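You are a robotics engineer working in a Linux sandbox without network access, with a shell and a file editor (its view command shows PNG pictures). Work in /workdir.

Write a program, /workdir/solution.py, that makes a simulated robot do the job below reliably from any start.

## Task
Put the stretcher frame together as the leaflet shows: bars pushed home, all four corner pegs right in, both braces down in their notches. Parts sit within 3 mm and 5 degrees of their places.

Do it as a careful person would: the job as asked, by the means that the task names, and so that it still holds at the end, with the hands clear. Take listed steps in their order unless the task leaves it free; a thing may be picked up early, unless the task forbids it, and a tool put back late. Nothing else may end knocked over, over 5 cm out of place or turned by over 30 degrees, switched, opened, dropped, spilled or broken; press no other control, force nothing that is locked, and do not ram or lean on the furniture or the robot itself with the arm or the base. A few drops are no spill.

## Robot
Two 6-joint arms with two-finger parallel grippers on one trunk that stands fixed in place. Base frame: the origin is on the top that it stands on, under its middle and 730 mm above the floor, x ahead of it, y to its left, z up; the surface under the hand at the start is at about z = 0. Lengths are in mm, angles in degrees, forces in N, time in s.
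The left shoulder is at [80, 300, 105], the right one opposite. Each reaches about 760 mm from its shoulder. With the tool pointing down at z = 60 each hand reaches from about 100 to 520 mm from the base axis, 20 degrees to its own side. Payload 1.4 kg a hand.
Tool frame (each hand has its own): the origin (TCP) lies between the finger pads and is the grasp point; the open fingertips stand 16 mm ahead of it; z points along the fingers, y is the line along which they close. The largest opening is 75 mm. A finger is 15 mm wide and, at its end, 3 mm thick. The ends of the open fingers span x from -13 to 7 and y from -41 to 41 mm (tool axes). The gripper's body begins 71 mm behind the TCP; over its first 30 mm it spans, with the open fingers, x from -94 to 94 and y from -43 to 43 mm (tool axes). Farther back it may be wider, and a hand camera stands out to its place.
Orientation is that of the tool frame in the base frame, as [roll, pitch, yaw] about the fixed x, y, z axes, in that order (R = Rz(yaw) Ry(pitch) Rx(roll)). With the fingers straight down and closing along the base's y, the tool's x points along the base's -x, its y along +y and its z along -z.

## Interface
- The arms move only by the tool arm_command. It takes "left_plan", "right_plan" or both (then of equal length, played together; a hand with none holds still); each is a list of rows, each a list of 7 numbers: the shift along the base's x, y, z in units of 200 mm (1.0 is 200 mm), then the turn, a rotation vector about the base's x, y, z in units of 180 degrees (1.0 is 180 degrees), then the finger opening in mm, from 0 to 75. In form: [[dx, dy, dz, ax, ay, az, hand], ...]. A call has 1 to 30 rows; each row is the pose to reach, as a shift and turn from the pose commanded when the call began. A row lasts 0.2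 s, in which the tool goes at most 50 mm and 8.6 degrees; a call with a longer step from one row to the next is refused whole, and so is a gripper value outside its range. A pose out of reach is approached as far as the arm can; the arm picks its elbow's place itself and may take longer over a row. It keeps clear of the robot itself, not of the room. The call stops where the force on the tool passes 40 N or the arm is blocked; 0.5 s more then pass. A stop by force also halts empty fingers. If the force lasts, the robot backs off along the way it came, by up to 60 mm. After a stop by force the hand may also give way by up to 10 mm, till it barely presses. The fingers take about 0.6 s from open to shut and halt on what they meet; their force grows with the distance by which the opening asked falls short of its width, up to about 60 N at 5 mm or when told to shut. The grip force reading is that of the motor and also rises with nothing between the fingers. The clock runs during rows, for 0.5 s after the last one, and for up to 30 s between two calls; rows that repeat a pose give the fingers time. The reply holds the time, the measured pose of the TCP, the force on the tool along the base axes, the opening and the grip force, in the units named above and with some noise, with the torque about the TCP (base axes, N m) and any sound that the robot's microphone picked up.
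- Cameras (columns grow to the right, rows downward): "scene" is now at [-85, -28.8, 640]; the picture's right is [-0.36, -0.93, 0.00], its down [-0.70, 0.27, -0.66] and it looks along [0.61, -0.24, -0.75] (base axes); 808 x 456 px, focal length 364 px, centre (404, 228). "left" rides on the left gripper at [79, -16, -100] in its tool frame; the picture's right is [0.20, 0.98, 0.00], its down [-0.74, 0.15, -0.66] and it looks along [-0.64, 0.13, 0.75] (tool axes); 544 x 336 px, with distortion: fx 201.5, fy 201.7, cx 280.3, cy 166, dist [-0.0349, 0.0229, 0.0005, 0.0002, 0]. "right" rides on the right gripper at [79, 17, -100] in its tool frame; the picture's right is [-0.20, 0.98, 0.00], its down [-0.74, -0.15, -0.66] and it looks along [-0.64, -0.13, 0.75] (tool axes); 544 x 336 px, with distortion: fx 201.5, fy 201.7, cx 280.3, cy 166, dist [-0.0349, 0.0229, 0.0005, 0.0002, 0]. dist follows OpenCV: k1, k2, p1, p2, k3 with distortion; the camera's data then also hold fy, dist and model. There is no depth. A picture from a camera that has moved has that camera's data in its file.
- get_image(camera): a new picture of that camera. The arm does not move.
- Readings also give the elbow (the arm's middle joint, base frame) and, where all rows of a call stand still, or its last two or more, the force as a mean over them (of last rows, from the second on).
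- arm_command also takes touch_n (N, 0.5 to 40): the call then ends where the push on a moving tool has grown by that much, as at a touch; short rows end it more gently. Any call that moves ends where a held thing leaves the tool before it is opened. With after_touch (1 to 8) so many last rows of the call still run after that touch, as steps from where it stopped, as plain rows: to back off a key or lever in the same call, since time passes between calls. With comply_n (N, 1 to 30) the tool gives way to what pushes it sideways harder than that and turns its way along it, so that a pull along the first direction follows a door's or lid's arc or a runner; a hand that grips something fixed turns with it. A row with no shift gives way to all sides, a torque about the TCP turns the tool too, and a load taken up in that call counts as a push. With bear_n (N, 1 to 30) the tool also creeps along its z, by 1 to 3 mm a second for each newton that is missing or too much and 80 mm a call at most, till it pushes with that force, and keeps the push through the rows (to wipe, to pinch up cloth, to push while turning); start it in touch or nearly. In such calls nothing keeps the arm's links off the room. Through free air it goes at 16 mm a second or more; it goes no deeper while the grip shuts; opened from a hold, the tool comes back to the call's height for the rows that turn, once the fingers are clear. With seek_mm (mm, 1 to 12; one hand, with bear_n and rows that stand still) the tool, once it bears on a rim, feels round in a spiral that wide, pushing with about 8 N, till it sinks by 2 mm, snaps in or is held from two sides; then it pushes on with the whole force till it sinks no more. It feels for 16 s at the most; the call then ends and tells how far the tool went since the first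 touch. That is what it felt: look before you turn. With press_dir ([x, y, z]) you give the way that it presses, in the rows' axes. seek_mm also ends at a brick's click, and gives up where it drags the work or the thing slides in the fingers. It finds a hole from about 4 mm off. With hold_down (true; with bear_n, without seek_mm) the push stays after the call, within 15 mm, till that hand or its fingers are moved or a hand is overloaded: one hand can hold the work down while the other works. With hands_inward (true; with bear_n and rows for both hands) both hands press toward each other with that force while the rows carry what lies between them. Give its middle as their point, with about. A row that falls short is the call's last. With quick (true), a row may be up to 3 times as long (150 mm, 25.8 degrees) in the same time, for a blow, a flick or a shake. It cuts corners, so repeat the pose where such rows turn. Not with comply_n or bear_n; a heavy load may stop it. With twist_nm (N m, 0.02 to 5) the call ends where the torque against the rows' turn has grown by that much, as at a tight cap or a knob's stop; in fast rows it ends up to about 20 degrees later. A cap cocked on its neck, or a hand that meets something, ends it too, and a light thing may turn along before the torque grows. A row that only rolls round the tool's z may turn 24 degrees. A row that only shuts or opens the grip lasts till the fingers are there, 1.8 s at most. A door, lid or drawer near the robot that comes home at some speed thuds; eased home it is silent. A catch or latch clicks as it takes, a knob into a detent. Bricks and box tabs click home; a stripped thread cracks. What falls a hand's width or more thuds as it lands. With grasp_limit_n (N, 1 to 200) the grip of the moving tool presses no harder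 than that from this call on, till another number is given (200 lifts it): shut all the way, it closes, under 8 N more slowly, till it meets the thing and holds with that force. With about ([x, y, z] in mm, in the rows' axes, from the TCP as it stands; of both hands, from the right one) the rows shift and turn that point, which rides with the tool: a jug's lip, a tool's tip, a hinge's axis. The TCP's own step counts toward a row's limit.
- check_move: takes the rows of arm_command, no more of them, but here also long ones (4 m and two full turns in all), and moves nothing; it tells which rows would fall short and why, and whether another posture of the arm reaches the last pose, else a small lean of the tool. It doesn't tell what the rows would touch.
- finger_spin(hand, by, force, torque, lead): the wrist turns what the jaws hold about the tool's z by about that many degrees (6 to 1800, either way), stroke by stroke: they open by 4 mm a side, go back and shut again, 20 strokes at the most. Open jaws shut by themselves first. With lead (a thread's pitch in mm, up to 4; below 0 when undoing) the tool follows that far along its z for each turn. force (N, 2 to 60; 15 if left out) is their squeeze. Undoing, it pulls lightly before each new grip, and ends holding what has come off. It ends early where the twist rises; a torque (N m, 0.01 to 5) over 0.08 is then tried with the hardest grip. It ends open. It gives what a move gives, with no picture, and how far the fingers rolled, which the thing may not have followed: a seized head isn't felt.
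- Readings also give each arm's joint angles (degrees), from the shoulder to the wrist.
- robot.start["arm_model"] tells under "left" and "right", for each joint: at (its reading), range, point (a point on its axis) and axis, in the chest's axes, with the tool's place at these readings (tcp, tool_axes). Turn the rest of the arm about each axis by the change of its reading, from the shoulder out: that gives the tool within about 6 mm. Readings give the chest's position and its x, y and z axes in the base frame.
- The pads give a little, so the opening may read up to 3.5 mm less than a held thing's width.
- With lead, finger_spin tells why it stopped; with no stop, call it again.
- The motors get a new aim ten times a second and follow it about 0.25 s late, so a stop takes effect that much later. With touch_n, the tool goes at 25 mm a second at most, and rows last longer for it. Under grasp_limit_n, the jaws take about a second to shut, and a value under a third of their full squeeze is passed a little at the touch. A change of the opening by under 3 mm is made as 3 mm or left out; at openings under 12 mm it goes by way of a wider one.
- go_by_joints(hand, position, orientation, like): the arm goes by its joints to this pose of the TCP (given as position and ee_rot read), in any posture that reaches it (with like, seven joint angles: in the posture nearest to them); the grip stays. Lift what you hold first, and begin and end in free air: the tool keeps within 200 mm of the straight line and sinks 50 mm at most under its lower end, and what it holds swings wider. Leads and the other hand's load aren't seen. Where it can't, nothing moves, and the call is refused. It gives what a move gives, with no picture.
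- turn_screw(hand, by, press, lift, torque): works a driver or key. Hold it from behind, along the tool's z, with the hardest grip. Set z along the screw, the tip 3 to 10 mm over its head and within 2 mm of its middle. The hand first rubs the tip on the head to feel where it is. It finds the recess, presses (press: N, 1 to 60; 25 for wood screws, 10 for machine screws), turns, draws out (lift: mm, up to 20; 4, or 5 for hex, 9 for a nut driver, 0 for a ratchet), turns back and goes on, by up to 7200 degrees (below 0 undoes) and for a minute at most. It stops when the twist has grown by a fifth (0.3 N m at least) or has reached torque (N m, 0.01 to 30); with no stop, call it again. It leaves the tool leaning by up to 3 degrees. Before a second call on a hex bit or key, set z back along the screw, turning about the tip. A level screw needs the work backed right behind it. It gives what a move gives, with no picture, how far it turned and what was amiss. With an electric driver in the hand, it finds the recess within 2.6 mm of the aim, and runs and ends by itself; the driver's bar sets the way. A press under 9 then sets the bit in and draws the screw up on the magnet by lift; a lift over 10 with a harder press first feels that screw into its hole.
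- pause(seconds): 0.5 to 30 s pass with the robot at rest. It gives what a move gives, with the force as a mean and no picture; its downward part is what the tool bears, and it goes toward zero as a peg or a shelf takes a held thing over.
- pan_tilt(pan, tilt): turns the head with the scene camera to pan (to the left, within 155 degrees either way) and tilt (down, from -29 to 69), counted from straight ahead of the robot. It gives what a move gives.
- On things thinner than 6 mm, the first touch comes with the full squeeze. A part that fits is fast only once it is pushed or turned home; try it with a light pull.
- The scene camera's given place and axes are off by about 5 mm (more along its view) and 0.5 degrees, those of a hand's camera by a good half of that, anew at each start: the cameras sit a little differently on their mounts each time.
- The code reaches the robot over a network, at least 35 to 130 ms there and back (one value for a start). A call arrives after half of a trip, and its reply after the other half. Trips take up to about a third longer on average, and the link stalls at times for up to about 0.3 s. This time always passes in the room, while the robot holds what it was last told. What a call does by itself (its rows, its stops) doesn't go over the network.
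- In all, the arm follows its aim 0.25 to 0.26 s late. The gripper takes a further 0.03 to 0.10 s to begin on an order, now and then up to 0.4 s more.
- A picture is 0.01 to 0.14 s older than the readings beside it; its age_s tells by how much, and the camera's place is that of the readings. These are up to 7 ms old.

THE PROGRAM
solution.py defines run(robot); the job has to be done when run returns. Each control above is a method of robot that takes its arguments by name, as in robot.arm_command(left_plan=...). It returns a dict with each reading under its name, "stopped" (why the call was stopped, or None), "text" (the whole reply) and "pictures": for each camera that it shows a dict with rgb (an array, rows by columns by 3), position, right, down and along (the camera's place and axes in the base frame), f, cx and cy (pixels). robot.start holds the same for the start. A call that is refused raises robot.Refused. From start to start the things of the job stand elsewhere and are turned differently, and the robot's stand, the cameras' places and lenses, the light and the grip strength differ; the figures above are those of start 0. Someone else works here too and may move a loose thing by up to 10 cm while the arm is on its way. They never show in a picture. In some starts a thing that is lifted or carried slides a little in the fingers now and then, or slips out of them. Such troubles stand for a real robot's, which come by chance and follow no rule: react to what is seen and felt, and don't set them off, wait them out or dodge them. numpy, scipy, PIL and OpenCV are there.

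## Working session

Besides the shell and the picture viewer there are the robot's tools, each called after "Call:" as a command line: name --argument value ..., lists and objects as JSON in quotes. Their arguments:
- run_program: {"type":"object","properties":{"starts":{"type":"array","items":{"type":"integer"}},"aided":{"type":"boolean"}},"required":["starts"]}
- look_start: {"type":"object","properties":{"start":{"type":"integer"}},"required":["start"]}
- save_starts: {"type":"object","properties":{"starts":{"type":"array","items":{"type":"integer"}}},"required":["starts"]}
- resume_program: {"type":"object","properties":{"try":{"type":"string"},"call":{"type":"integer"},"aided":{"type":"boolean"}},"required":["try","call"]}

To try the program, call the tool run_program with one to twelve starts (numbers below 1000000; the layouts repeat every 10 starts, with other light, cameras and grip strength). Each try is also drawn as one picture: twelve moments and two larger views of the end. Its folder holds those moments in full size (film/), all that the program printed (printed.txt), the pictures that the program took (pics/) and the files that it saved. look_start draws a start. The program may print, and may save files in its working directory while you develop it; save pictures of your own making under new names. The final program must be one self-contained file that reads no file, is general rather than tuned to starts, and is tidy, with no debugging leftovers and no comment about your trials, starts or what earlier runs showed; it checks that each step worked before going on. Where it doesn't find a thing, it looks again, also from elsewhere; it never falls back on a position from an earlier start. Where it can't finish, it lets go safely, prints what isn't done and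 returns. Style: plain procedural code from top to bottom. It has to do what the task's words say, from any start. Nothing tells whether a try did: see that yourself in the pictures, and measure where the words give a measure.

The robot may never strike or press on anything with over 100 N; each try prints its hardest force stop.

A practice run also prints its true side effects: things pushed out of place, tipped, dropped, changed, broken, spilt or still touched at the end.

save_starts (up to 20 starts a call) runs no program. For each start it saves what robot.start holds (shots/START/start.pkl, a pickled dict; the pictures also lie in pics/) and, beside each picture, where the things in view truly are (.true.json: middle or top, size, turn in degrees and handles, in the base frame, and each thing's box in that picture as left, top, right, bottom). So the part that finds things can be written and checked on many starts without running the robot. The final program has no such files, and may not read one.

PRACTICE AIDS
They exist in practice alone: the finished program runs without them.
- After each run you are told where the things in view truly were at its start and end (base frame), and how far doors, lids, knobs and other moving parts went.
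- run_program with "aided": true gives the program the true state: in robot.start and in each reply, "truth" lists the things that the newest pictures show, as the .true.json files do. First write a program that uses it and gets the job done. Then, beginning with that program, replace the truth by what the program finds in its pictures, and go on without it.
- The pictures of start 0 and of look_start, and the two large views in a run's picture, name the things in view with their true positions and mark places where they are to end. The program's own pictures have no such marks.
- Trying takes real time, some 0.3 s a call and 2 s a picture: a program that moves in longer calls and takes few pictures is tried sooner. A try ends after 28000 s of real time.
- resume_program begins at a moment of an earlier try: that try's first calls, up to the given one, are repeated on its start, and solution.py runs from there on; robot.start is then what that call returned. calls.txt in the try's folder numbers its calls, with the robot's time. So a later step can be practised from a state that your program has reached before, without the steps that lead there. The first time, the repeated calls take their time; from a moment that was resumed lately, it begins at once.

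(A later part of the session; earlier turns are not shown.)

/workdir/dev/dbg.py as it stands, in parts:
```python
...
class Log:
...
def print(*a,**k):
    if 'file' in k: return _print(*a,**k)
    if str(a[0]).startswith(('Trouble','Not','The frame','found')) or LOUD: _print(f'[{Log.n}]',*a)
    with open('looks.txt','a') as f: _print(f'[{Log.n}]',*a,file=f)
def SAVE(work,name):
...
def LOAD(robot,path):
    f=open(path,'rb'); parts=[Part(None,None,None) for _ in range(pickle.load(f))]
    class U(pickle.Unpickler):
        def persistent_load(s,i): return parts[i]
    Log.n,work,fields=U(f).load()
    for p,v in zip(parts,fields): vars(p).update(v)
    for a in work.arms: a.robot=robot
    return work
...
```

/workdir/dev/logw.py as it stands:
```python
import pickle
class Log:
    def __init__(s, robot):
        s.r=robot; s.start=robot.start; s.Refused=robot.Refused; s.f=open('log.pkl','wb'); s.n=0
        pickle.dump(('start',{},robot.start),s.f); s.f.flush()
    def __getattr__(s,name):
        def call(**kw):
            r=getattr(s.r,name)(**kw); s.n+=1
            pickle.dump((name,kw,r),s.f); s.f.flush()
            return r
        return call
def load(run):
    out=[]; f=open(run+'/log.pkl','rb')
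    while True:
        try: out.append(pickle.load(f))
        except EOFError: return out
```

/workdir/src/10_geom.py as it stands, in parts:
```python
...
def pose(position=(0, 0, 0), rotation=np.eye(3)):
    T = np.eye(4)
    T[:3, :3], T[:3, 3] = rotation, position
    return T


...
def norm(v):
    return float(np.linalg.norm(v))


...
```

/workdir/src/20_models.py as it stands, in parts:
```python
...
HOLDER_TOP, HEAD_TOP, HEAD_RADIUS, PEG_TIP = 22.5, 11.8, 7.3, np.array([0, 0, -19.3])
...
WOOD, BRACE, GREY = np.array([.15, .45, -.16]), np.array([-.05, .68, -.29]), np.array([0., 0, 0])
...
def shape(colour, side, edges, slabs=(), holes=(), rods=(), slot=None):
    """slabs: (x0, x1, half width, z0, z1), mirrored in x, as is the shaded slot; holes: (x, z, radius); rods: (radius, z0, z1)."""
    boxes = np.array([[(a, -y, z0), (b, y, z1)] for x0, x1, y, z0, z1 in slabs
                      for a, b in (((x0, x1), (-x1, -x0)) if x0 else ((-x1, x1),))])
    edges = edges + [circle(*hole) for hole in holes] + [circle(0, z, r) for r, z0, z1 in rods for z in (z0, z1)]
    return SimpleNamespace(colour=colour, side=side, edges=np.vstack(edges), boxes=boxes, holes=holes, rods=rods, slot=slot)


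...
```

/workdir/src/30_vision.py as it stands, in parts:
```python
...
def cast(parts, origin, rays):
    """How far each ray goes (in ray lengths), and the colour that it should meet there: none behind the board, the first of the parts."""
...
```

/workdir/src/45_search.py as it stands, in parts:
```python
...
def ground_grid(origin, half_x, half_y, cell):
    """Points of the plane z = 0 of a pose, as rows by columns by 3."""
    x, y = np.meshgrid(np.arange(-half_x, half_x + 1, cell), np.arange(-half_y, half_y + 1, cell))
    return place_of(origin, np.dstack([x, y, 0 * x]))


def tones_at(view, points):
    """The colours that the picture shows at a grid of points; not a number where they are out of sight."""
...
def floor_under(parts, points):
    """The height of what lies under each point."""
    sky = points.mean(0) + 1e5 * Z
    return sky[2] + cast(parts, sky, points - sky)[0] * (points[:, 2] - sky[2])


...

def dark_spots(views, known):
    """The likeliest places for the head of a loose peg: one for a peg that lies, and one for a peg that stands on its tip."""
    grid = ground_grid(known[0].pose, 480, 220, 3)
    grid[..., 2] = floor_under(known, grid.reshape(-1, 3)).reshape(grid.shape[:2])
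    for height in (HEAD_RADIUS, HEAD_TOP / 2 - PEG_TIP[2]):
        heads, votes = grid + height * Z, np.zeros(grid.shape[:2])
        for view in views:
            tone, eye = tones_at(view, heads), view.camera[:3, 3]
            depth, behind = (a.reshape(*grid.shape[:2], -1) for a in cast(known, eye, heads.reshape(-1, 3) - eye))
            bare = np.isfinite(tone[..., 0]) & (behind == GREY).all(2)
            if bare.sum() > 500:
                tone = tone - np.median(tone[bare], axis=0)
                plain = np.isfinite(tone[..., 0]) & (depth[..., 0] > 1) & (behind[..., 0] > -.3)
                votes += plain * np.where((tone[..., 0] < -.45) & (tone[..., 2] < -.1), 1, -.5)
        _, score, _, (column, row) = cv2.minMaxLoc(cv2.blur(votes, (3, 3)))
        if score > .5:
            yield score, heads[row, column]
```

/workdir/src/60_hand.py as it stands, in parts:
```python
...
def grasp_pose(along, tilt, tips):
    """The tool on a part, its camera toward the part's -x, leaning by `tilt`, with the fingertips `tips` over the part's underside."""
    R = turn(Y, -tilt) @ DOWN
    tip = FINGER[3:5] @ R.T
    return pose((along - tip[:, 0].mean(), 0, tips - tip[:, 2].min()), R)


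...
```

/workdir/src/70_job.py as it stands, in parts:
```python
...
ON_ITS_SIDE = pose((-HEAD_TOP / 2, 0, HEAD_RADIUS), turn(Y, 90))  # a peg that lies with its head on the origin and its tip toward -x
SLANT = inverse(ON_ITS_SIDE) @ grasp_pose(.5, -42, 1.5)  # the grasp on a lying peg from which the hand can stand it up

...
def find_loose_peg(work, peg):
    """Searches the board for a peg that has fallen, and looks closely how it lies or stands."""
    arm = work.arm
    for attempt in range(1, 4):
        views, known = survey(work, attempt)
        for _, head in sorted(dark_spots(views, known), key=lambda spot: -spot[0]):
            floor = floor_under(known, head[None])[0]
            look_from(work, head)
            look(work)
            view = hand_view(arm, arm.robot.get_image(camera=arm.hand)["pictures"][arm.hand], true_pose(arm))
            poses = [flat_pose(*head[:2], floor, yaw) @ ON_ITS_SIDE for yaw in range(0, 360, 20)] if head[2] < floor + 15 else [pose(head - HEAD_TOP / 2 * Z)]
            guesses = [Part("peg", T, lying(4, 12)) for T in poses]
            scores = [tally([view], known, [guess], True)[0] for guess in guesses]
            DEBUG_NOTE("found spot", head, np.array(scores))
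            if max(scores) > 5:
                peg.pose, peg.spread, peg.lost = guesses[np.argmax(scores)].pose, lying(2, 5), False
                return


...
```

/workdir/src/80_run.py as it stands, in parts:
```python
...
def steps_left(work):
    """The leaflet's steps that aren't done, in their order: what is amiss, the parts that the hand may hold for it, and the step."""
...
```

```bash
cd /workdir && ls runs/041_start78 && cat runs/041_start78/printed.txt | tail -30; tail -40 runs/041_start78/looks.txt; tail -30 runs/041_start78/calls.txt; cat dev/e15.py dev/e4.py dev/e13.py
```

```text
calls.txt
film
film.png
log.pkl
looks.pkl
looks.txt
ov
pics
printed.txt
solution.py
[625] found spot [237.2 -44.7   7.3] [-10.7 -12.1 -14.2 -11.7  -5.3  -7.6  -8.8  -9.5  -8.4  -6.3  -8.9  -8.3  -9.2  -6.3  -5.9 -12.5 -16.9 -14.6]
[629] found spot [227.9 -14.8  25.2] [-8.8]
[642] found spot [ 543.3 -432.3   19.3] [ -1.6  -9.1 -11.4  -6.6  -3.6  -2.6  -6.4  13.2  13.2  13.2 -10.2  -9.   -7.8  -7.6  -5.7  -5.2  -3.   -2. ]
Traceback (most recent call last):
  File "solution.py", line 2020, in run
    steps=steps_left(work); steps[0][2](work,*steps[0][3:])
                            ~~~~~~~~~~~^^^^^^^^^^^^^^^^^^^^
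  File "solution.py", line 1672, in fit_peg
    stand_peg(work, bar, side.home[0, 3], lambda: np.diff(holes_of(work, bar, side), axis=0)[0])
    ~~~~~~~~~^^^^^^^^^^^^^^^^^^^^^^^^^^^^^^^^^^^^^^^^^^^^^^^^^^^^^^^^^^^^^^^^^^^^^^^^^^^^^^^^^^^
  File "solution.py", line 1598, in stand_peg
    regrasp_peg(work, peg)
    ~~~~~~~~~~~^^^^^^^^^^^
  File "solution.py", line 1567, in regrasp_peg
    pick_up(work, peg, SLANT)
    ~~~~~~~^^^^^^^^^^^^^^^^^^
  File "solution.py", line 1127, in pick_up
    approach(work, lambda: part.pose @ grasp, needed, width + 2 * GRASP_ROOM, height + 3, FINE if part.kind == "peg" else ROUGH)
    ~~~~~~~~^^^^^^^^^^^^^^^^^^^^^^^^^^^^^^^^^^^^^^^^^^^^^^^^^^^^^^^^^^^^^^^^^^^^^^^^^^^^^^^^^^^^^^^^^^^^^^^^^^^^^^^^^^^^^^^^^^^^
  File "solution.py", line 1117, in approach
    servo(work, aim, needed, slack)
    ~~~~~^^^^^^^^^^^^^^^^^^^^^^^^^^
  File "solution.py", line 1107, in servo
    raise Trouble("the hand doesn't get to where it should")
<run_path>.Trouble: the hand doesn't get to where it should
  [624] look [ 0.5  0.  -0.2  0.1  0.  -0. ] bd:148/0.5 A:132/0.9 B:61/1.0 S0:68/0.9 lb:59/1.0 p1:25/1.0 p3:36/1.0
[625] found spot [237.2 -44.7   7.3] [-10.7 -12.1 -14.2 -11.7  -5.3  -7.6  -8.8  -9.5  -8.4  -6.3  -8.9  -8.3  -9.2  -6.3  -5.9 -12.5 -16.9 -14.6]
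  [628] look [ 0.2 -0.  -0.   0.2 -0.2  0. ] bd:152/0.6 A:84/1.0 B:34/0.8 S0:113/0.9 lb:42/1.0 h:17/1.0 p1:30/1.0 p3:40/1.0
[629] found spot [227.9 -14.8  25.2] [-8.8]
  [641] look [-1.3  2.2  0.7  0.4  0.2  0.1] bd:35/1.0 B:115/1.0 S1:30/1.0 sb:158/1.0
[642] found spot [ 543.3 -432.3   19.3] [ -1.6  -9.1 -11.4  -6.6  -3.6  -2.6  -6.4  13.2  13.2  13.2 -10.2  -9.   -7.8  -7.6  -5.7  -5.2  -3.   -2. ]
  [644] look [-0.8  0.6 -0.5 -0.1  0.3  0.1] bd:29/1.0 B:89/1.0 sb:137/1.0 p0:34/1.0
  [651] look [ 0.5 -0.1  0.7  0.   0.1 -0. ] bd:26/1.0 B:111/1.0 S1:16/1.0 sb:123/1.0 p0:42/1.0
  [654] look [-0.4 -0.1  0.1 -0.1  0.2 -0.1] bd:27/1.0 B:112/1.0 S1:17/1.0 sb:122/1.0 p0:42/1.0
  [656] look [-0.1 -0.5 -1.  -0.   0.1 -0. ] bd:25/1.0 B:138/1.0 S1:30/1.0 sb:118/1.0 p0:40/0.9
  [660] look [ 0.1  0.4  0.1  0.1 -0.  -0. ] bd:23/1.0 B:141/1.0 S1:30/1.0 sb:114/1.0 p0:41/1.0
  [662] look [-0.  -0.1  0.1  0.   0.   0. ] bd:24/1.0 B:140/1.0 S1:28/1.0 sb:113/1.0 p0:17/0.9
  [664] look [-0.4 -0.1  0.8  0.1  0.1 -0. ] bd:30/1.0 B:87/1.0 sb:134/1.0
  [666] look [-0.5 -1.7 -0.5  0.1  0.3 -0.1] bd:14/1.0 A:112/1.0 B:199/1.0 S0:76/1.0 lb:32/0.9 p0:18/1.0 p1:21/1.0 p3:19/1.0
  [669] look [ 0.1 -0.9  0.2 -0.2  0.   0. ] A:128/1.0 B:215/1.0 S0:69/1.0 lb:15/0.9 p0:17/0.9 p1:21/1.0 p3:23/1.0
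  [676] look [ 0.5  0.5 -0.   0.1 -0.   0. ] A:145/1.0 B:214/1.0 S0:54/1.0 lb:14/1.0 p0:20/0.9 p1:13/1.0 p3:23/1.0
  [682] look [-0.1 -0.2 -0.1 -0.1  0.1  0.1] A:147/1.0 B:214/1.0 S0:53/1.0 lb:14/1.0 p0:20/0.9 p1:14/1.0 p3:23/1.0
  [688] look [ 0.2 -0.1  0.1 -0.  -0.1 -0. ] A:147/1.0 B:215/1.0 S0:52/1.0 lb:15/0.9 p0:19/0.9 p1:15/0.9 p3:23/1.0
  [694] look [-0.   0.1  0.1 -0.   0.1  0.1] A:149/1.0 B:215/1.0 S0:52/1.0 lb:14/1.0 p0:18/0.9 p1:14/0.9 p3:23/1.0
  [699] look [-0.3 -0.2  0.1  0.  -0.   0. ] A:114/1.0 B:195/1.0 S0:80/1.0 lb:31/0.9 h:14/1.0 p0:36/1.0 p1:20/1.0 p3:19/1.0
  [702] look [ 1.9 -1.5 -0.9 -0.  -0.2  0.2] bd:13/1.0 A:67/1.0 B:167/0.9 S0:127/1.0 p0:32/0.9 p1:34/1.0 p3:39/1.0
  [707] look [ 0.2 -1.   0.  -0.3 -0.1  0.1] A:92/1.0 B:269/1.0 S0:136/1.0 p0:36/0.9 p3:35/1.0
  [711] look [ 0.4  0.3  0.6  0.3 -0.1 -0. ] A:87/1.0 B:269/1.0 S0:140/1.0 p0:35/0.9 p3:34/1.0
  [713] look [-0.2  0.2  0.2  0.1 -0.  -0. ] A:93/1.0 B:289/1.0 S0:134/1.0 p0:39/0.9 p3:41/1.0
  [717] look [-1.   0.2  1.1  0.2  0.2  0. ] A:93/1.0 B:289/1.0 S0:141/1.0 p0:37/0.9 p3:40/1.0
  [720] look [-0.5 -0.6 -0.4 -0.1  0.1 -0. ] A:93/1.0 B:291/1.0 S0:140/1.0 p0:36/0.9 p3:40/1.0
  [723] look [ 0.3 -0.1 -0.  -0.1 -0.  -0. ] A:93/1.0 B:291/1.0 S0:139/1.0 p0:38/0.9 p3:41/1.0
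  [726] look [ 0.1  0.  -0.  -0.1  0.   0.1] A:92/1.0 B:292/1.0 S0:139/1.0 p0:38/0.9 p3:41/1.0
697 1117.1 s arm_command
698 1119.8 s arm_command
699 1119.8 s get_image
700 1126.8 s arm_command
701 1128.2 s arm_command
702 1128.3 s get_image
703 1131.2 s arm_command
704 1132.8 s arm_command
705 1134.4 s arm_command
706 1136.0 s arm_command
707 1136.1 s get_image
708 1138.0 s arm_command
709 1139.5 s arm_command
710 1141.2 s arm_command
711 1141.2 s get_image
712 1143.3 s arm_command
713 1143.4 s get_image
714 1145.3 s arm_command
715 1146.9 s arm_command
716 1148.5 s arm_command
717 1148.6 s get_image
718 1150.6 s arm_command
719 1152.3 s arm_command
720 1152.4 s get_image
721 1154.5 s arm_command
722 1156.1 s arm_command
723 1156.2 s get_image
724 1158.2 s arm_command
725 1159.8 s arm_command
726 1159.9 s get_image

CK='__CK__'
LOUD=True
def run(robot):
    robot=Log(robot); work=LOAD(robot,CK)
    for peg in work.pegs:
        if peg.lost: find_loose_peg(work,peg)
    steps=steps_left(work); steps[0][2](work,*steps[0][3:])
    print('left',[s[0] for s in steps_left(work)]); robot.get_image(camera='scene')

_run=run
class Capped(Log):
    def __getattr__(s,name):
        call=Log.__getattr__(s,name)
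        def c(**kw):
            r=call(**kw)
            if r.get('time',0)>2300: raise SystemExit('time cap')
            return r
        return c
def run(robot):
    robot=Capped(robot); _run(robot); robot.get_image(camera='scene')

CK='__CK__'
LOUD=False
def run(robot):
    robot=Log(robot); work=LOAD(robot,CK); arm=work.arm
    look_over(work)
    for k,(share,corner) in enumerate(((.1,0),(.35,1),(.6,2),(.9,3))):
        peg=work.pegs[k]; hole=holes_of(work,*work.corners[corner])[0]
        take_peg(work,peg,hole)
        rise(work)
        here=true_pose(arm); goal=high_over(arm,upright(arm,hole-PEG_TIP))
        glide(arm,nudged(here,share*gap(goal,here)),25)
        _print('drop at',(true_pose(arm)@arm.in_hand)[:3,3],Log.n)
        let_go(work); peg.lost=True
        for t in (1,5):
            robot.pause(seconds=t)
            glide(arm,post(work,-42),25)
            t=robot.get_image(camera='scene')['truth']; t=t['things'] if isinstance(t,dict) else t
            _print('  ',[(x['centre'],x['yaw'],x['tilt'],x['foot_top_z']) for x in t if x['name']=='corner peg'])
    _print([x for x in t if x['name']=='corner peg'][0])
```

```bash
cd /workdir && cat dev/dbg.py; cat dev/zoom.py; cat dev/mont.py
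```

```text
import pickle, os, copy
np.set_printoptions(precision=1,suppress=True,linewidth=220)
class Log:
    def __init__(s, robot):
        s.r=robot; s.start=robot.start; s.Refused=robot.Refused; s.f=open('log.pkl','wb'); Log.n=0
        pickle.dump(('start',{},robot.start),s.f); s.f.flush()
    def __getattr__(s,name):
        def call(**kw):
            r=getattr(s.r,name)(**kw); Log.n+=1
            pickle.dump((name,kw,{k:v for k,v in r.items() if k!='pictures' or kw.get('camera')=='scene'}),s.f); s.f.flush()
            return r
        return call
def overlay(view,s=2):
    im=cv2.resize(view.rgb.astype(np.uint8)[:,:,::-1],None,fx=s,fy=s,interpolation=cv2.INTER_CUBIC)
    if hasattr(view,'debug'):
        samples,offsets,match,motion,step,good=view.debug
        px=samples.pixels+samples.normals*(motion@step)[:,None]
        for p,g,w in zip(px,good,samples.weight):
            cv2.circle(im,tuple(np.round(((p+.5)*s-.5)*8).astype(int)),7,((0,200,0) if w>.5 else (200,200,0)) if g else (0,0,255),-1,cv2.LINE_AA,3)
    return im
def NAME(work,p):
    if not hasattr(work,'pegs'): return p.kind
    for n,q in zip(['A','S0','S1','B','sb','lb','h','p0','p1','p2','p3','bd'],work.bars+work.braces+[work.holder]+work.pegs+[work.board]):
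        if q is p: return n
    return p.kind
def DEBUG(work,view,parts,d,picture=None):
    arm=work.arm
    if picture is not None:
        with open('looks.pkl','ab') as f: pickle.dump((Log.n,{**picture,'rgb':cv2.imencode('.jpg',picture['rgb'],[1,97])[1]},view.camera,[{**vars(p),'seat':None,'name':NAME(work,p)} for p in parts],arm.mount,arm.opening,d,error_spread(arm)),f)
    os.makedirs('ov',exist_ok=True)
    cv2.imwrite(f'ov/{Log.n:04d}.jpg',overlay(view),[1,85])
    with open('looks.txt','a') as f: print(f'  [{Log.n}] look',d,' '.join(f'{NAME(work,p)}:{p.seen:.0f}/{p.share:.1f}' for p in parts if p.seen>12),file=f)
def xyy(T): return np.r_[T[:2,3],yaw_of(T)]
def DEBUG_FRAME(work):
    print('frame A',xyy(work.first.pose),*[f'{NAME(work,p)} {xyy(o).round(2).tolist()}' for p in work.bars[1:]+work.braces for o in [off_home(work,p)] if norm(o[:3,3])<70])
_print=print; LOUD=False
def print(*a,**k):
    if 'file' in k: return _print(*a,**k)
    if str(a[0]).startswith(('Trouble','Not','The frame','found')) or LOUD: _print(f'[{Log.n}]',*a)
    with open('looks.txt','a') as f: _print(f'[{Log.n}]',*a,file=f)
def SAVE(work,name):
    robots=[a.robot for a in work.arms]
    for a in work.arms: a.robot=None
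    ids={id(p):i for i,p in enumerate(work.parts)}
    class P(pickle.Pickler):
        def persistent_id(s,o): return ids.get(id(o))
    with open(f'ck_{name}.pkl','wb') as f:
        pickle.dump(len(ids),f); P(f).dump((Log.n,work,[vars(p) for p in work.parts]))
    for a,r in zip(work.arms,robots): a.robot=r
def LOAD(robot,path):
    f=open(path,'rb'); parts=[Part(None,None,None) for _ in range(pickle.load(f))]
    class U(pickle.Unpickler):
        def persistent_load(s,i): return parts[i]
    Log.n,work,fields=U(f).load()
    for p,v in zip(parts,fields): vars(p).update(v)
    for a in work.arms: a.robot=robot
    return work
def DEBUG_TRIM(arm,step,way,aim):
    with open('trims.pkl','ab') as f: pickle.dump((Log.n,arm.q,arm.aim,arm.way,arm.taken_up,arm.lag.copy(),step,aim),f)
STROKES=[]
def DEBUG_STROKE(h,f): STROKES.append(f'{h:.1f}({f[2]:.0f})')
def DEBUG_NOTE(*a):
    print(*a,*STROKES); STROKES.clear()
def DEBUG_STEP(work,name):
    with open('looks.txt','a') as f: _print(f'[{Log.n}] STEP',name,file=f)
    SAVE(work,str(Log.n))
import sys,pickle,cv2,numpy as np
run=sys.argv[1]; x0,y0,x1,y1,s,cols=map(int,sys.argv[2].split(',')); want=list(map(int,sys.argv[3:]))
f=open(run+'/looks.pkl','rb'); D={}
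while True:
    try: r=pickle.load(f); D[r[0]]=r
    except EOFError: break
ims=[]
for n in want:
    im=cv2.imdecode(D[n][1]['rgb'],1)[y0:y1,x0:x1,::-1]; im=(255*(im/255)**.65).astype(np.uint8)
    im=cv2.resize(im,None,fx=s,fy=s,interpolation=cv2.INTER_CUBIC); cv2.putText(im,str(n),(4,18),0,.6,(0,0,255),2); ims.append(im)
while len(ims)%cols: ims.append(ims[0]*0)
cv2.imwrite('/workdir/tmp/m.png',np.vstack([np.hstack(ims[i:i+cols]) for i in range(0,len(ims),cols)]))
import sys
from PIL import Image, ImageDraw
import os
out=sys.argv[1]; cols=int(sys.argv[2]); sc=float(sys.argv[3]); fs=sys.argv[4:]
ims=[Image.open(f).convert('RGB') for f in fs]
ims=[im.resize((int(im.width*sc),int(im.height*sc)),Image.LANCZOS) for im in ims]
w=max(i.width for i in ims); h=max(i.height for i in ims)
W=Image.new('RGB',(w*cols,h*((len(ims)+cols-1)//cols)))
for n,im in enumerate(ims):
    ImageDraw.Draw(im).text((3,3),os.path.basename(fs[n]),fill=(255,0,0))
    W.paste(im,((n%cols)*w,(n//cols)*h))
W.save(out)
```

```bash
cd /workdir && python3 dev/mont.py tmp/m.png 2 0.7 runs/041_start78/ov/0702.jpg runs/041_start78/ov/0707.jpg runs/041_start78/ov/0713.jpg runs/041_start78/ov/0726.jpg; python3 - <<'E'
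import pickle,numpy as np
f=open('/workdir/runs/041_start78/log.pkl','rb'); L=[]
while True:
    try: L.append(pickle.load(f))
    except EOFError: break
for i,(n,kw,r) in enumerate(L):
    if i+612>=699 and n=='arm_command': print(i+612,r['right_position'],r['right_ee_rot'],r['right_ft_force'],r['right_moment'],r['right_joint angles'])
E
```

```text
700 [368.3, -264.1, 67.9] [177.0, -38.4, 96.1] [6.0, -2.0, -1.0] [-0.12, 0.07, 0.06] [-18.0, 22.4, 0.0, 106.4, 65.8, 54.0, 62.2]
701 [371.7, -264.6, 67.7] [177.2, -38.3, 94.7] [6.4, -1.9, -0.2] [-0.1, 0.09, 0.09] [-18.0, 22.3, 0.0, 106.5, 65.1, 53.9, 63.8]
703 [369.8, -264.0, 35.1] [178.1, -38.5, 94.1] [1.3, -0.5, 1.5] [-0.07, 0.04, 0.06] [-18.0, 25.8, 0.0, 109.9, 58.9, 53.9, 63.8]
704 [367.3, -262.3, 35.5] [178.3, -39.5, 93.8] [1.4, 1.4, 1.7] [-0.14, 0.03, -0.03] [-18.1, 25.8, 0.0, 110.5, 58.9, 53.1, 63.6]
705 [369.7, -264.0, 37.7] [177.8, -39.1, 94.4] [-5.6, 4.6, 0.4] [0.08, -0.05, -0.05] [-18.2, 25.8, 0.0, 109.6, 59.5, 53.4, 63.2]
706 [371.2, -265.2, 36.9] [177.8, -38.7, 94.4] [-4.9, 3.3, 0.6] [0.09, 0.0, 0.0] [-18.2, 26.0, 0.0, 109.3, 59.4, 53.8, 63.4]
708 [370.0, -263.8, 36.6] [178.5, -38.4, 94.2] [-5.5, 2.8, 0.1] [0.06, -0.16, 0.04] [-17.8, 25.9, 0.0, 109.2, 59.8, 54.1, 63.6]
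709 [368.9, -263.0, 36.9] [178.9, -38.7, 94.0] [-5.4, 1.7, 0.3] [-0.15, -0.04, 0.05] [-17.8, 26.0, 0.0, 109.2, 60.1, 54.0, 63.6]
710 [369.9, -260.3, 37.4] [178.2, -38.8, 94.9] [-2.3, 2.5, 0.2] [-0.07, 0.18, 0.02] [-17.3, 26.0, 0.0, 109.2, 59.8, 53.7, 63.5]
712 [368.5, -262.2, 27.3] [178.3, -38.7, 94.1] [0.9, 1.2, 1.9] [-0.15, 0.11, 0.12] [-17.8, 26.6, 0.0, 110.9, 57.3, 53.7, 63.9]
714 [368.9, -262.3, 26.9] [178.0, -38.8, 94.2] [0.4, 1.0, 7.6] [-0.73, 0.24, 0.11] [-17.9, 26.7, 0.0, 110.9, 57.1, 53.6, 63.8]
715 [370.0, -262.7, 27.5] [177.8, -39.4, 94.0] [-1.4, 1.8, 9.4] [-1.15, 0.2, 0.07] [-18.1, 26.8, 0.0, 110.9, 57.0, 53.0, 63.7]
716 [370.5, -263.1, 27.3] [178.1, -39.6, 93.7] [-0.9, 2.4, 13.8] [-1.48, 0.23, 0.09] [-18.2, 27.2, 0.0, 110.6, 57.3, 52.8, 63.7]
718 [370.1, -261.4, 28.2] [178.1, -39.7, 94.0] [0.2, -0.9, 9.1] [-1.0, 0.2, 0.04] [-17.9, 27.1, 0.0, 110.6, 57.4, 52.8, 63.8]
719 [372.0, -261.4, 26.8] [177.9, -39.1, 93.3] [2.9, -3.8, 14.0] [-1.45, 0.34, 0.15] [-17.8, 26.6, 0.0, 111.2, 56.1, 53.0, 65.0]
721 [370.8, -261.1, 27.6] [177.8, -39.3, 93.6] [-2.4, 0.5, 11.4] [-0.98, 0.18, -0.05] [-17.8, 26.6, 0.0, 111.2, 56.5, 52.9, 64.5]
722 [370.4, -261.3, 26.9] [177.6, -39.2, 94.2] [-1.5, 0.0, 13.3] [-1.27, 0.26, -0.14] [-17.8, 26.7, 0.0, 111.2, 56.4, 53.0, 64.2]
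724 [370.1, -261.2, 27.4] [177.6, -39.2, 94.1] [-0.9, -0.3, 10.8] [-1.11, 0.21, -0.05] [-17.8, 26.6, 0.0, 111.2, 56.5, 53.0, 64.1]
725 [370.2, -261.3, 26.8] [177.6, -39.2, 94.2] [-1.4, 0.1, 14.0] [-1.37, 0.28, -0.07] [-17.8, 26.7, 0.0, 111.2, 56.4, 53.1, 64.1]
```

View /workdir/tmp/m.png

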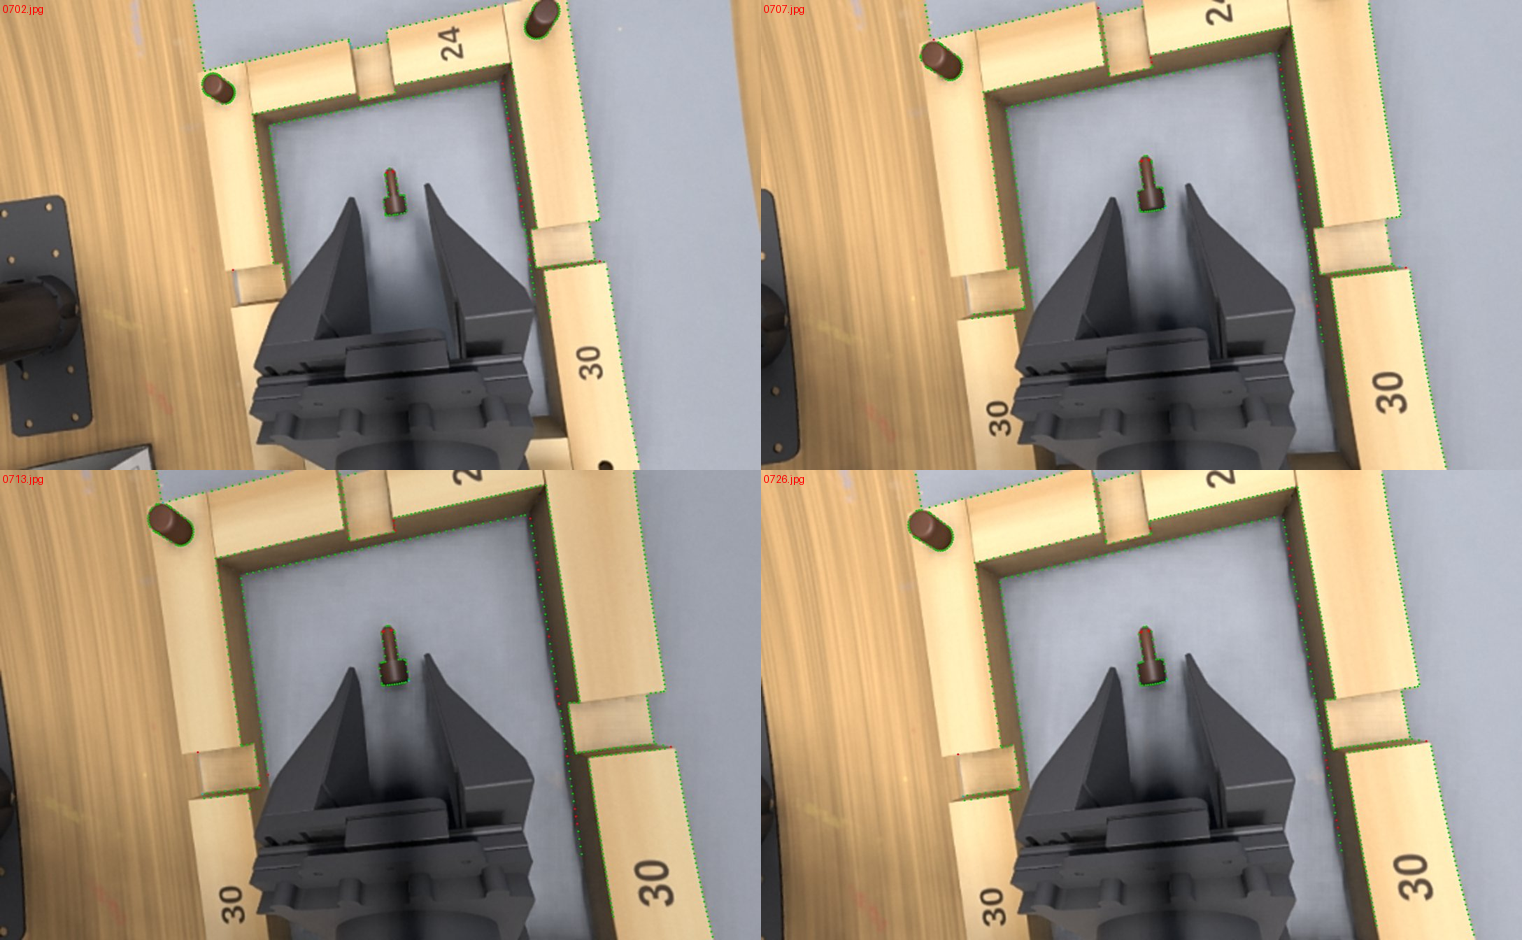

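View /workdir/runs/041_start78/film.png

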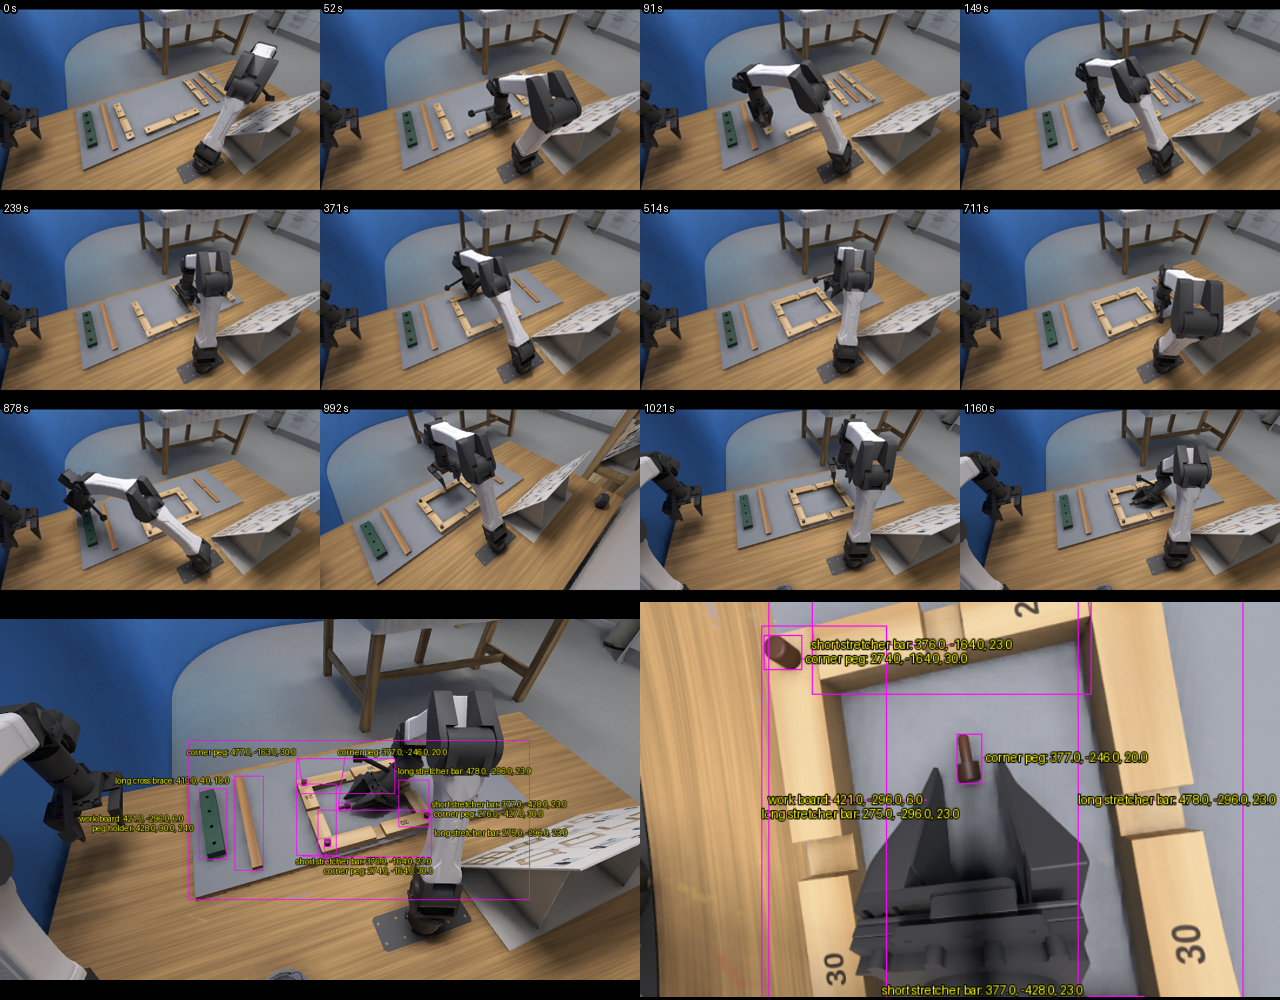

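```bash
cd /workdir && grep -l "slipped" runs/*/printed.txt | head -20; grep -h "Trouble" runs/02[5-9]*/printed.txt runs/03[0-3]*/printed.txt | sed 's/\[[0-9]*\]//' | sort | uniq -c | sort -rn | head -30; ls dev; cat dev/t38.py; cat dev/dv.py
```

```text
runs/015_start28/printed.txt
runs/024_start41/printed.txt
runs/024_start48/printed.txt
runs/029_start53/printed.txt
runs/031_start45/printed.txt
runs/033_start72/printed.txt
runs/033_start73/printed.txt
runs/033_start80/printed.txt
runs/033_start81/printed.txt
     12  Trouble: no peg is left in the holder
     11  Trouble: a corner peg isn't in
     10  Trouble: the short bar is nowhere to be seen
      7  Trouble: the short bar isn't where it was
      5  Trouble: the right arm stopped: what it held has slipped out
      3  Trouble: the long bar isn't where it was
      2  Trouble: the short brace isn't down
      2  Trouble: the long brace doesn't go down
      1 <run_path>.Trouble: the right arm stopped: what it held has slipped out
      1  Trouble: the hand doesn't get to where it should
      1  Trouble: a peg doesn't stand in its hole
      1     raise Trouble(f"the {arm.hand} arm stopped: {reply['stopped']}")
crop.py
dbg.py
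dv.py
e1.py
e10.py
e11.py
e12.py
e13.py
e14.py
e15.py
e2.py
e3.py
e4.py
e5.py
e6.py
e7.py
e8.py
e9.py
grid.py
kin.py
logw.py
mont.py
replay.py
t1.py
t10.py
t11.py
t12.py
t13.py
t14.py
t15.py
t16.py
t17.py
t18.py
t19.py
t2.py
t20.py
t21.py
t22.py
t23.py
t24.py
t25.py
t26.py
t27.py
t28.py
t29.py
t3.py
t30.py
t31.py
t32.py
t33.py
t34.py
t35.py
t36.py
t37.py
t38.py
t4.py
t5.py
t6.py
t7.py
t7a.py
t8.py
t9.py
x1.py
x2.py
x3.py
zoom.py
import sys,time; sys.path.insert(0,'/workdir/dev')
from dv import *
class R: start=load('runs/033_start78')[0][2]
arm=new_arm(R,'right'); print(arm.limits.T)
print('tilt pick: leeway by direction of the tip relative to inward (0 = tip toward the foot)')
for tilt in (-42,-35):
  for reach in (200,260,320,380,440,500):
    place=arm.points[0]*(1,1,0)+(reach,0,12)
    print(tilt,reach,[round(reach_to(arm,flat_pose(*place,a)@grasp_pose(0,tilt,1.5))) for a in range(0,181,15)])
print('upright at tilt 48/55 by reach')
for tilt in (48,55): print([(r,round(reach_to(arm,flat_pose(60+r,-300,32,0)@grasp_pose(0,tilt,2)))) for r in range(200,620,30)])
print('plain pick leeway, best over tilt -20..45')
for reach in (200,260,320,380,440,500,560):
    place=arm.points[0]*(1,1,0)+(reach,0,12)
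    print(reach,[max(round(reach_to(arm,flat_pose(*place,a)@grasp_pose(0,t,1.5))) for t in range(-20,46,10)) for a in range(0,181,15)])
import sys,glob,json,pickle
sys.path.insert(0,'/workdir/dev')
from logw import load
for f in sorted(glob.glob('/workdir/src/[0-9]*.py')): exec(compile(open(f).read(),f,'exec'))
np.set_printoptions(precision=2,suppress=True,linewidth=220)
def truth_parts(things,spread=None):
    P=[]
    for t in things:
        c=t['centre']; n=t['name']; y=t['yaw']; sp=lying(.5,.4) if spread is None else spread.copy()
        k={'long stretcher bar':'long bar','short stretcher bar':'short bar','short cross brace':'short brace','long cross brace':'long brace','corner peg':'peg','peg holder':'holder','work board':'board'}.get(n)
        if k is None: continue
        if k in('short bar','holder'): y+=90
        z={'board':0,'peg':34.5}.get(k,12)
        P.append(Part(k,flat_pose(c[0],c[1],z,y),lying(.001,.001) if k=='board' else sp))
    P.sort(key=lambda p:p.kind!='board')
    return P
def tool(r,h): return pose(r[h+'_position'],Rotation.from_euler('xyz',r[h+'_ee_rot'],degrees=True).as_matrix())
def overlay(view,s=3,extra=None):
    im=cv2.resize(view.rgb.astype(np.uint8)[:,:,::-1],None,fx=s,fy=s,interpolation=cv2.INTER_CUBIC)
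    m=cv2.resize(view.hidden,None,fx=s,fy=s,interpolation=cv2.INTER_NEAREST)>0
    im[m]=im[m]//2+np.array([60,0,40],np.uint8)
    if hasattr(view,'debug'):
        samples,offsets,match,motion,step,good=view.debug
        px=samples.pixels+samples.normals*(motion@step)[:,None]
        for p,g,w in zip(px,good,samples.weight):
            cv2.circle(im,tuple(np.round(((p+.5)*s-.5)*8).astype(int)),8 if s<3 else 11,((0,200,0) if w>.5 else (200,200,0)) if g else (0,0,255),-1,cv2.LINE_AA,3)
    return im
def looks_of(run):
    f=open(run+'/looks.pkl','rb'); D={}
    while True:
        try: r=pickle.load(f)
        except EOFError: break
        if r[1]['rgb'].ndim<3: r[1]['rgb']=cv2.imdecode(r[1]['rgb'],1)
        D[r[0]]=r
    return D
```

```bash
cd /workdir && ls runs/041_start78/film runs/041_start78/pics | head -60; python3 - <<'E'
import pickle
s=pickle.load(open('/workdir/shots/0/start.pkl','rb'))
print(s['arm_model']['right']['range'])
E
```

```text
runs/041_start78/film:
00_0s.png
01_52s.png
02_91s.png
03_149s.png
04_239s.png
05_371s.png
06_514s.png
07_711s.png
08_878s.png
09_992s.png
10_1021s.png
11_1160s.png

runs/041_start78/pics:
669_right.json
669_right.png
672_scene.json
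672_scene.png
673_right.json
673_right.png
675_scene.json
675_scene.png
676_right.json
676_right.png
678_scene.json
678_scene.png
679_right.json
679_right.png
681_right.json
681_right.png
682_right.json
682_right.png
685_right.json
685_right.png
686_right.json
686_right.png
689_scene.json
689_scene.png
690_right.json
690_right.png
692_scene.json
692_scene.png
693_right.json
693_right.png
695_scene.json
695_scene.png
696_right.json
696_right.png
698_right.json
698_right.png
699_right.json
699_right.png
701_right.json
701_right.png
708_right.json
708_right.png
711_right.json
711_right.png
713_right.json
[[-148.0, 173.0], [-88.0, 118.0], [0.0, 0.0], [2.0, 175.0], [-88.0, 88.0], [2.0, 178.0], [-118.0, 118.0]]
```

```bash
cd /workdir && python3 - <<'E'
from PIL import Image
a=Image.open('runs/041_start78/film/11_1160s.png'); print(a.size)
a.crop((300,80,620,300)).resize((1280,880),Image.LANCZOS).save('tmp/m.png')
E
python3 dev/t38.py
```

```text
(640, 400)
[[-148.  -88.    2.  -88.    2. -118.]
 [ 173.  118.  175.   88.  178.  118.]]
tilt pick: leeway by direction of the tip relative to inward (0 = tip toward the foot)
-42 200 [1, 2, 4, 8, 12, 18, 25, 33, 27, 17, 7, -17, -62]
-42 260 [-9, -8, -5, 0, 7, 15, 25, 36, 35, 16, -8, -35, -62]
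-42 320 [-29, -26, -19, -11, -2, 9, 22, 37, 26, 5, -18, -40, -62]
-42 380 [-1, -1, -1, -1, -17, 0, 17, 35, 20, -2, -23, -43, -62]
-42 440 [-1, -1, -1, -1, -1, -1, 8, 30, 15, -6, -26, -45, -62]
-42 500 [-1, -1, -1, -1, -1, -1, -1, 21, 11, -9, -28, -46, -62]
-35 200 [7, 7, 9, 13, 17, 22, 28, 34, 27, 18, 6, -23, -62]
-35 260 [-2, -1, 2, 6, 12, 19, 28, 38, 31, 12, -10, -36, -62]
-35 320 [-16, -15, -10, -4, 5, 14, 26, 38, 23, 3, -18, -40, -62]
-35 380 [-1, -1, -1, -1, -8, 6, 21, 36, 18, -2, -22, -42, -62]
-35 440 [-1, -1, -1, -1, -1, -11, 12, 30, 14, -6, -25, -44, -62]
-35 500 [-1, -1, -1, -1, -1, -1, -1, 21, 11, -8, -27, -45, -62]
upright at tilt 48/55 by reach
[(200, 12), (230, 14), (260, 17), (290, 21), (320, 26), (350, 31), (380, 37), (410, 44), (440, 51), (470, 58), (500, 66), (530, 75), (560, 69), (590, 58)]
[(200, 7), (230, 8), (260, 10), (290, 14), (320, 18), (350, 24), (380, 30), (410, 36), (440, 43), (470, 50), (500, 57), (530, 66), (560, 74), (590, 69)]
plain pick leeway, best over tilt -20..45
200 [38, 38, 38, 38, 38, 35, 34, 35, 29, 12, -8, -33, -62]
260 [44, 43, 43, 44, 43, 37, 35, 37, 21, 3, -17, -39, -62]
320 [53, 53, 51, 50, 48, 36, 33, 32, 16, -2, -21, -41, -62]
380 [56, 57, 59, 56, 50, 34, 28, 29, 12, -5, -24, -43, -62]
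440 [63, 61, 64, 57, 46, 29, 20, 27, 10, -1, -1, -1, -1]
500 [75, 73, 66, 55, 39, 19, 3, 17, 8, -1, -1, -1, -1]
560 [58, 56, 50, 38, 16, -1, -1, -1, 7, -1, -1, -1, -1]
```

View /workdir/tmp/m.png

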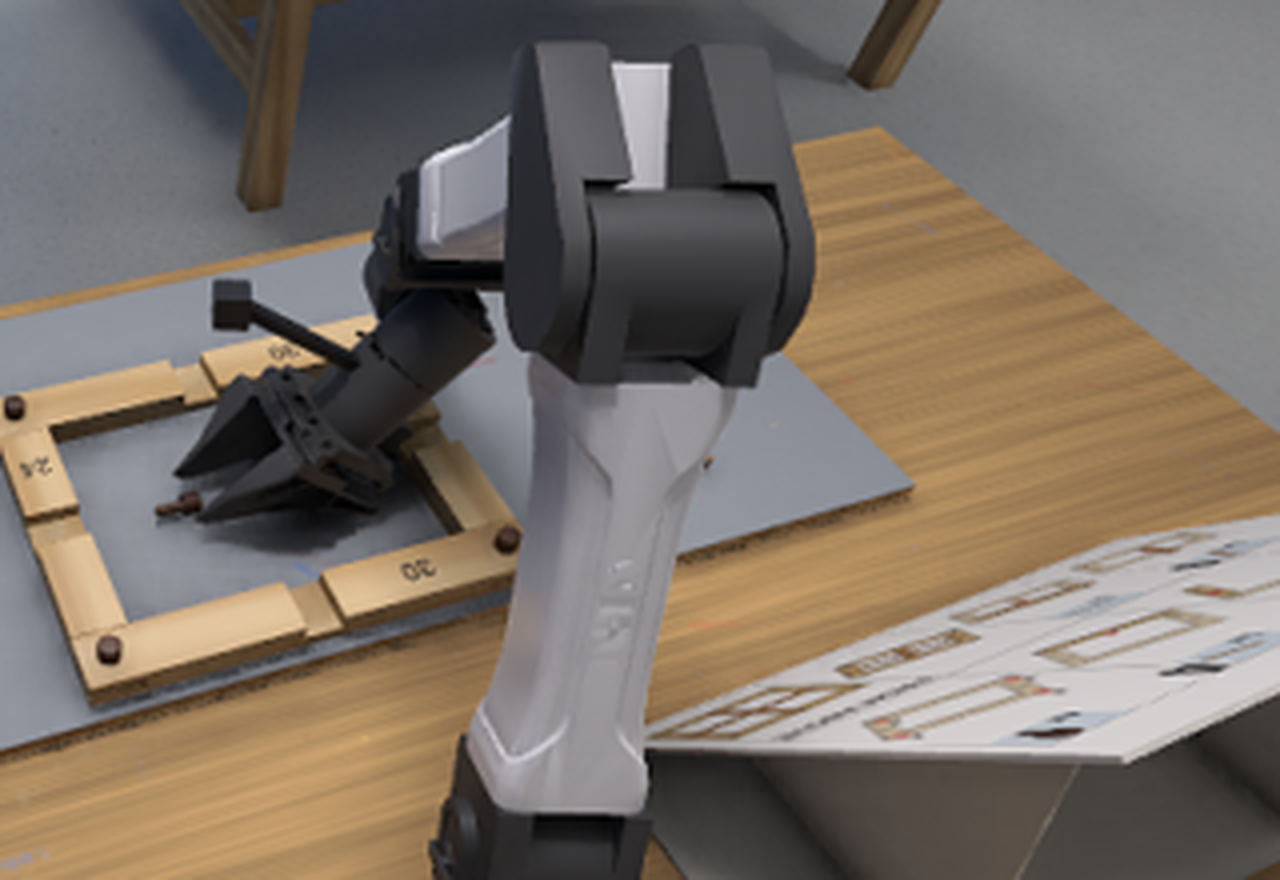

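```bash
cd /workdir && python3 - <<'E'
import re
p='src/45_search.py'; s=open(p).read()
a=s.index('def dark_spots')
s=s[:a]+'''def dark_spots(views, known, last):
    """The likeliest places for the head of a peg that lies, or stands on its tip, not far from its last place."""
    grid = ground_grid(known[0].pose, 480, 220, 3)
    grid[..., 2] = floor_under(known, grid.reshape(-1, 3)).reshape(grid.shape[:2])
    spots = []
    for height in (HEAD_RADIUS, HEAD_TOP / 2 - PEG_TIP[2]):
        heads, votes = grid + height * Z, -np.linalg.norm(grid - last, axis=2) / 200
        for view in views:
            tone, eye = tones_at(view, heads), view.camera[:3, 3]
            depth, behind = (a.reshape(*grid.shape[:2], -1) for a in cast(known, eye, heads.reshape(-1, 3) - eye))
            bare = np.isfinite(tone[..., 0]) & (behind == GREY).all(2)
            if bare.sum() > 500:
                tone = tone - np.median(tone[bare], axis=0)
                plain = np.isfinite(tone[..., 0]) & (depth[..., 0] > 1) & (behind[..., 0] > -.3)
                votes += plain * np.where((tone[..., 0] < -.45) & (tone[..., 2] < -.1), 1, -.5)
        votes = cv2.blur(votes, (3, 3))
        peaks = (votes > 0) & (votes == cv2.dilate(votes, np.ones((15, 15))))
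        spots += zip(votes[peaks], heads[peaks])
    return [head for _, head in sorted(spots, key=lambda spot: -spot[0])[:3]]
'''
open(p,'w').write(s)
p='src/70_job.py'; s=open(p).read()
s=s.replace("for _, head in sorted(dark_spots(views, known), key=lambda spot: -spot[0]):","for head in dark_spots(views, known, peg.pose[:3, 3]):")
s=s.replace("grasp_pose(.5, -42, 1.5)","grasp_pose(.5, -36, 1.5)")
open(p,'w').write(s)
E
cat > dev/e15.py <<'E'

CK='__CK__'
LOUD=True
_regrasp=regrasp_peg
def regrasp_peg(work,peg):
    SAVE(work,str(Log.n)); _regrasp(work,peg); SAVE(work,str(Log.n))
def run(robot):
    robot=Log(robot); work=LOAD(robot,CK)
    for peg in work.pegs:
        if peg.lost: find_loose_peg(work,peg)
    steps=steps_left(work); steps[0][2](work,*steps[0][3:])
    print('left',[s[0] for s in steps_left(work)]); robot.get_image(camera='scene')
E
./mkr e15 033_start78 612
```

```text
(no output)
```

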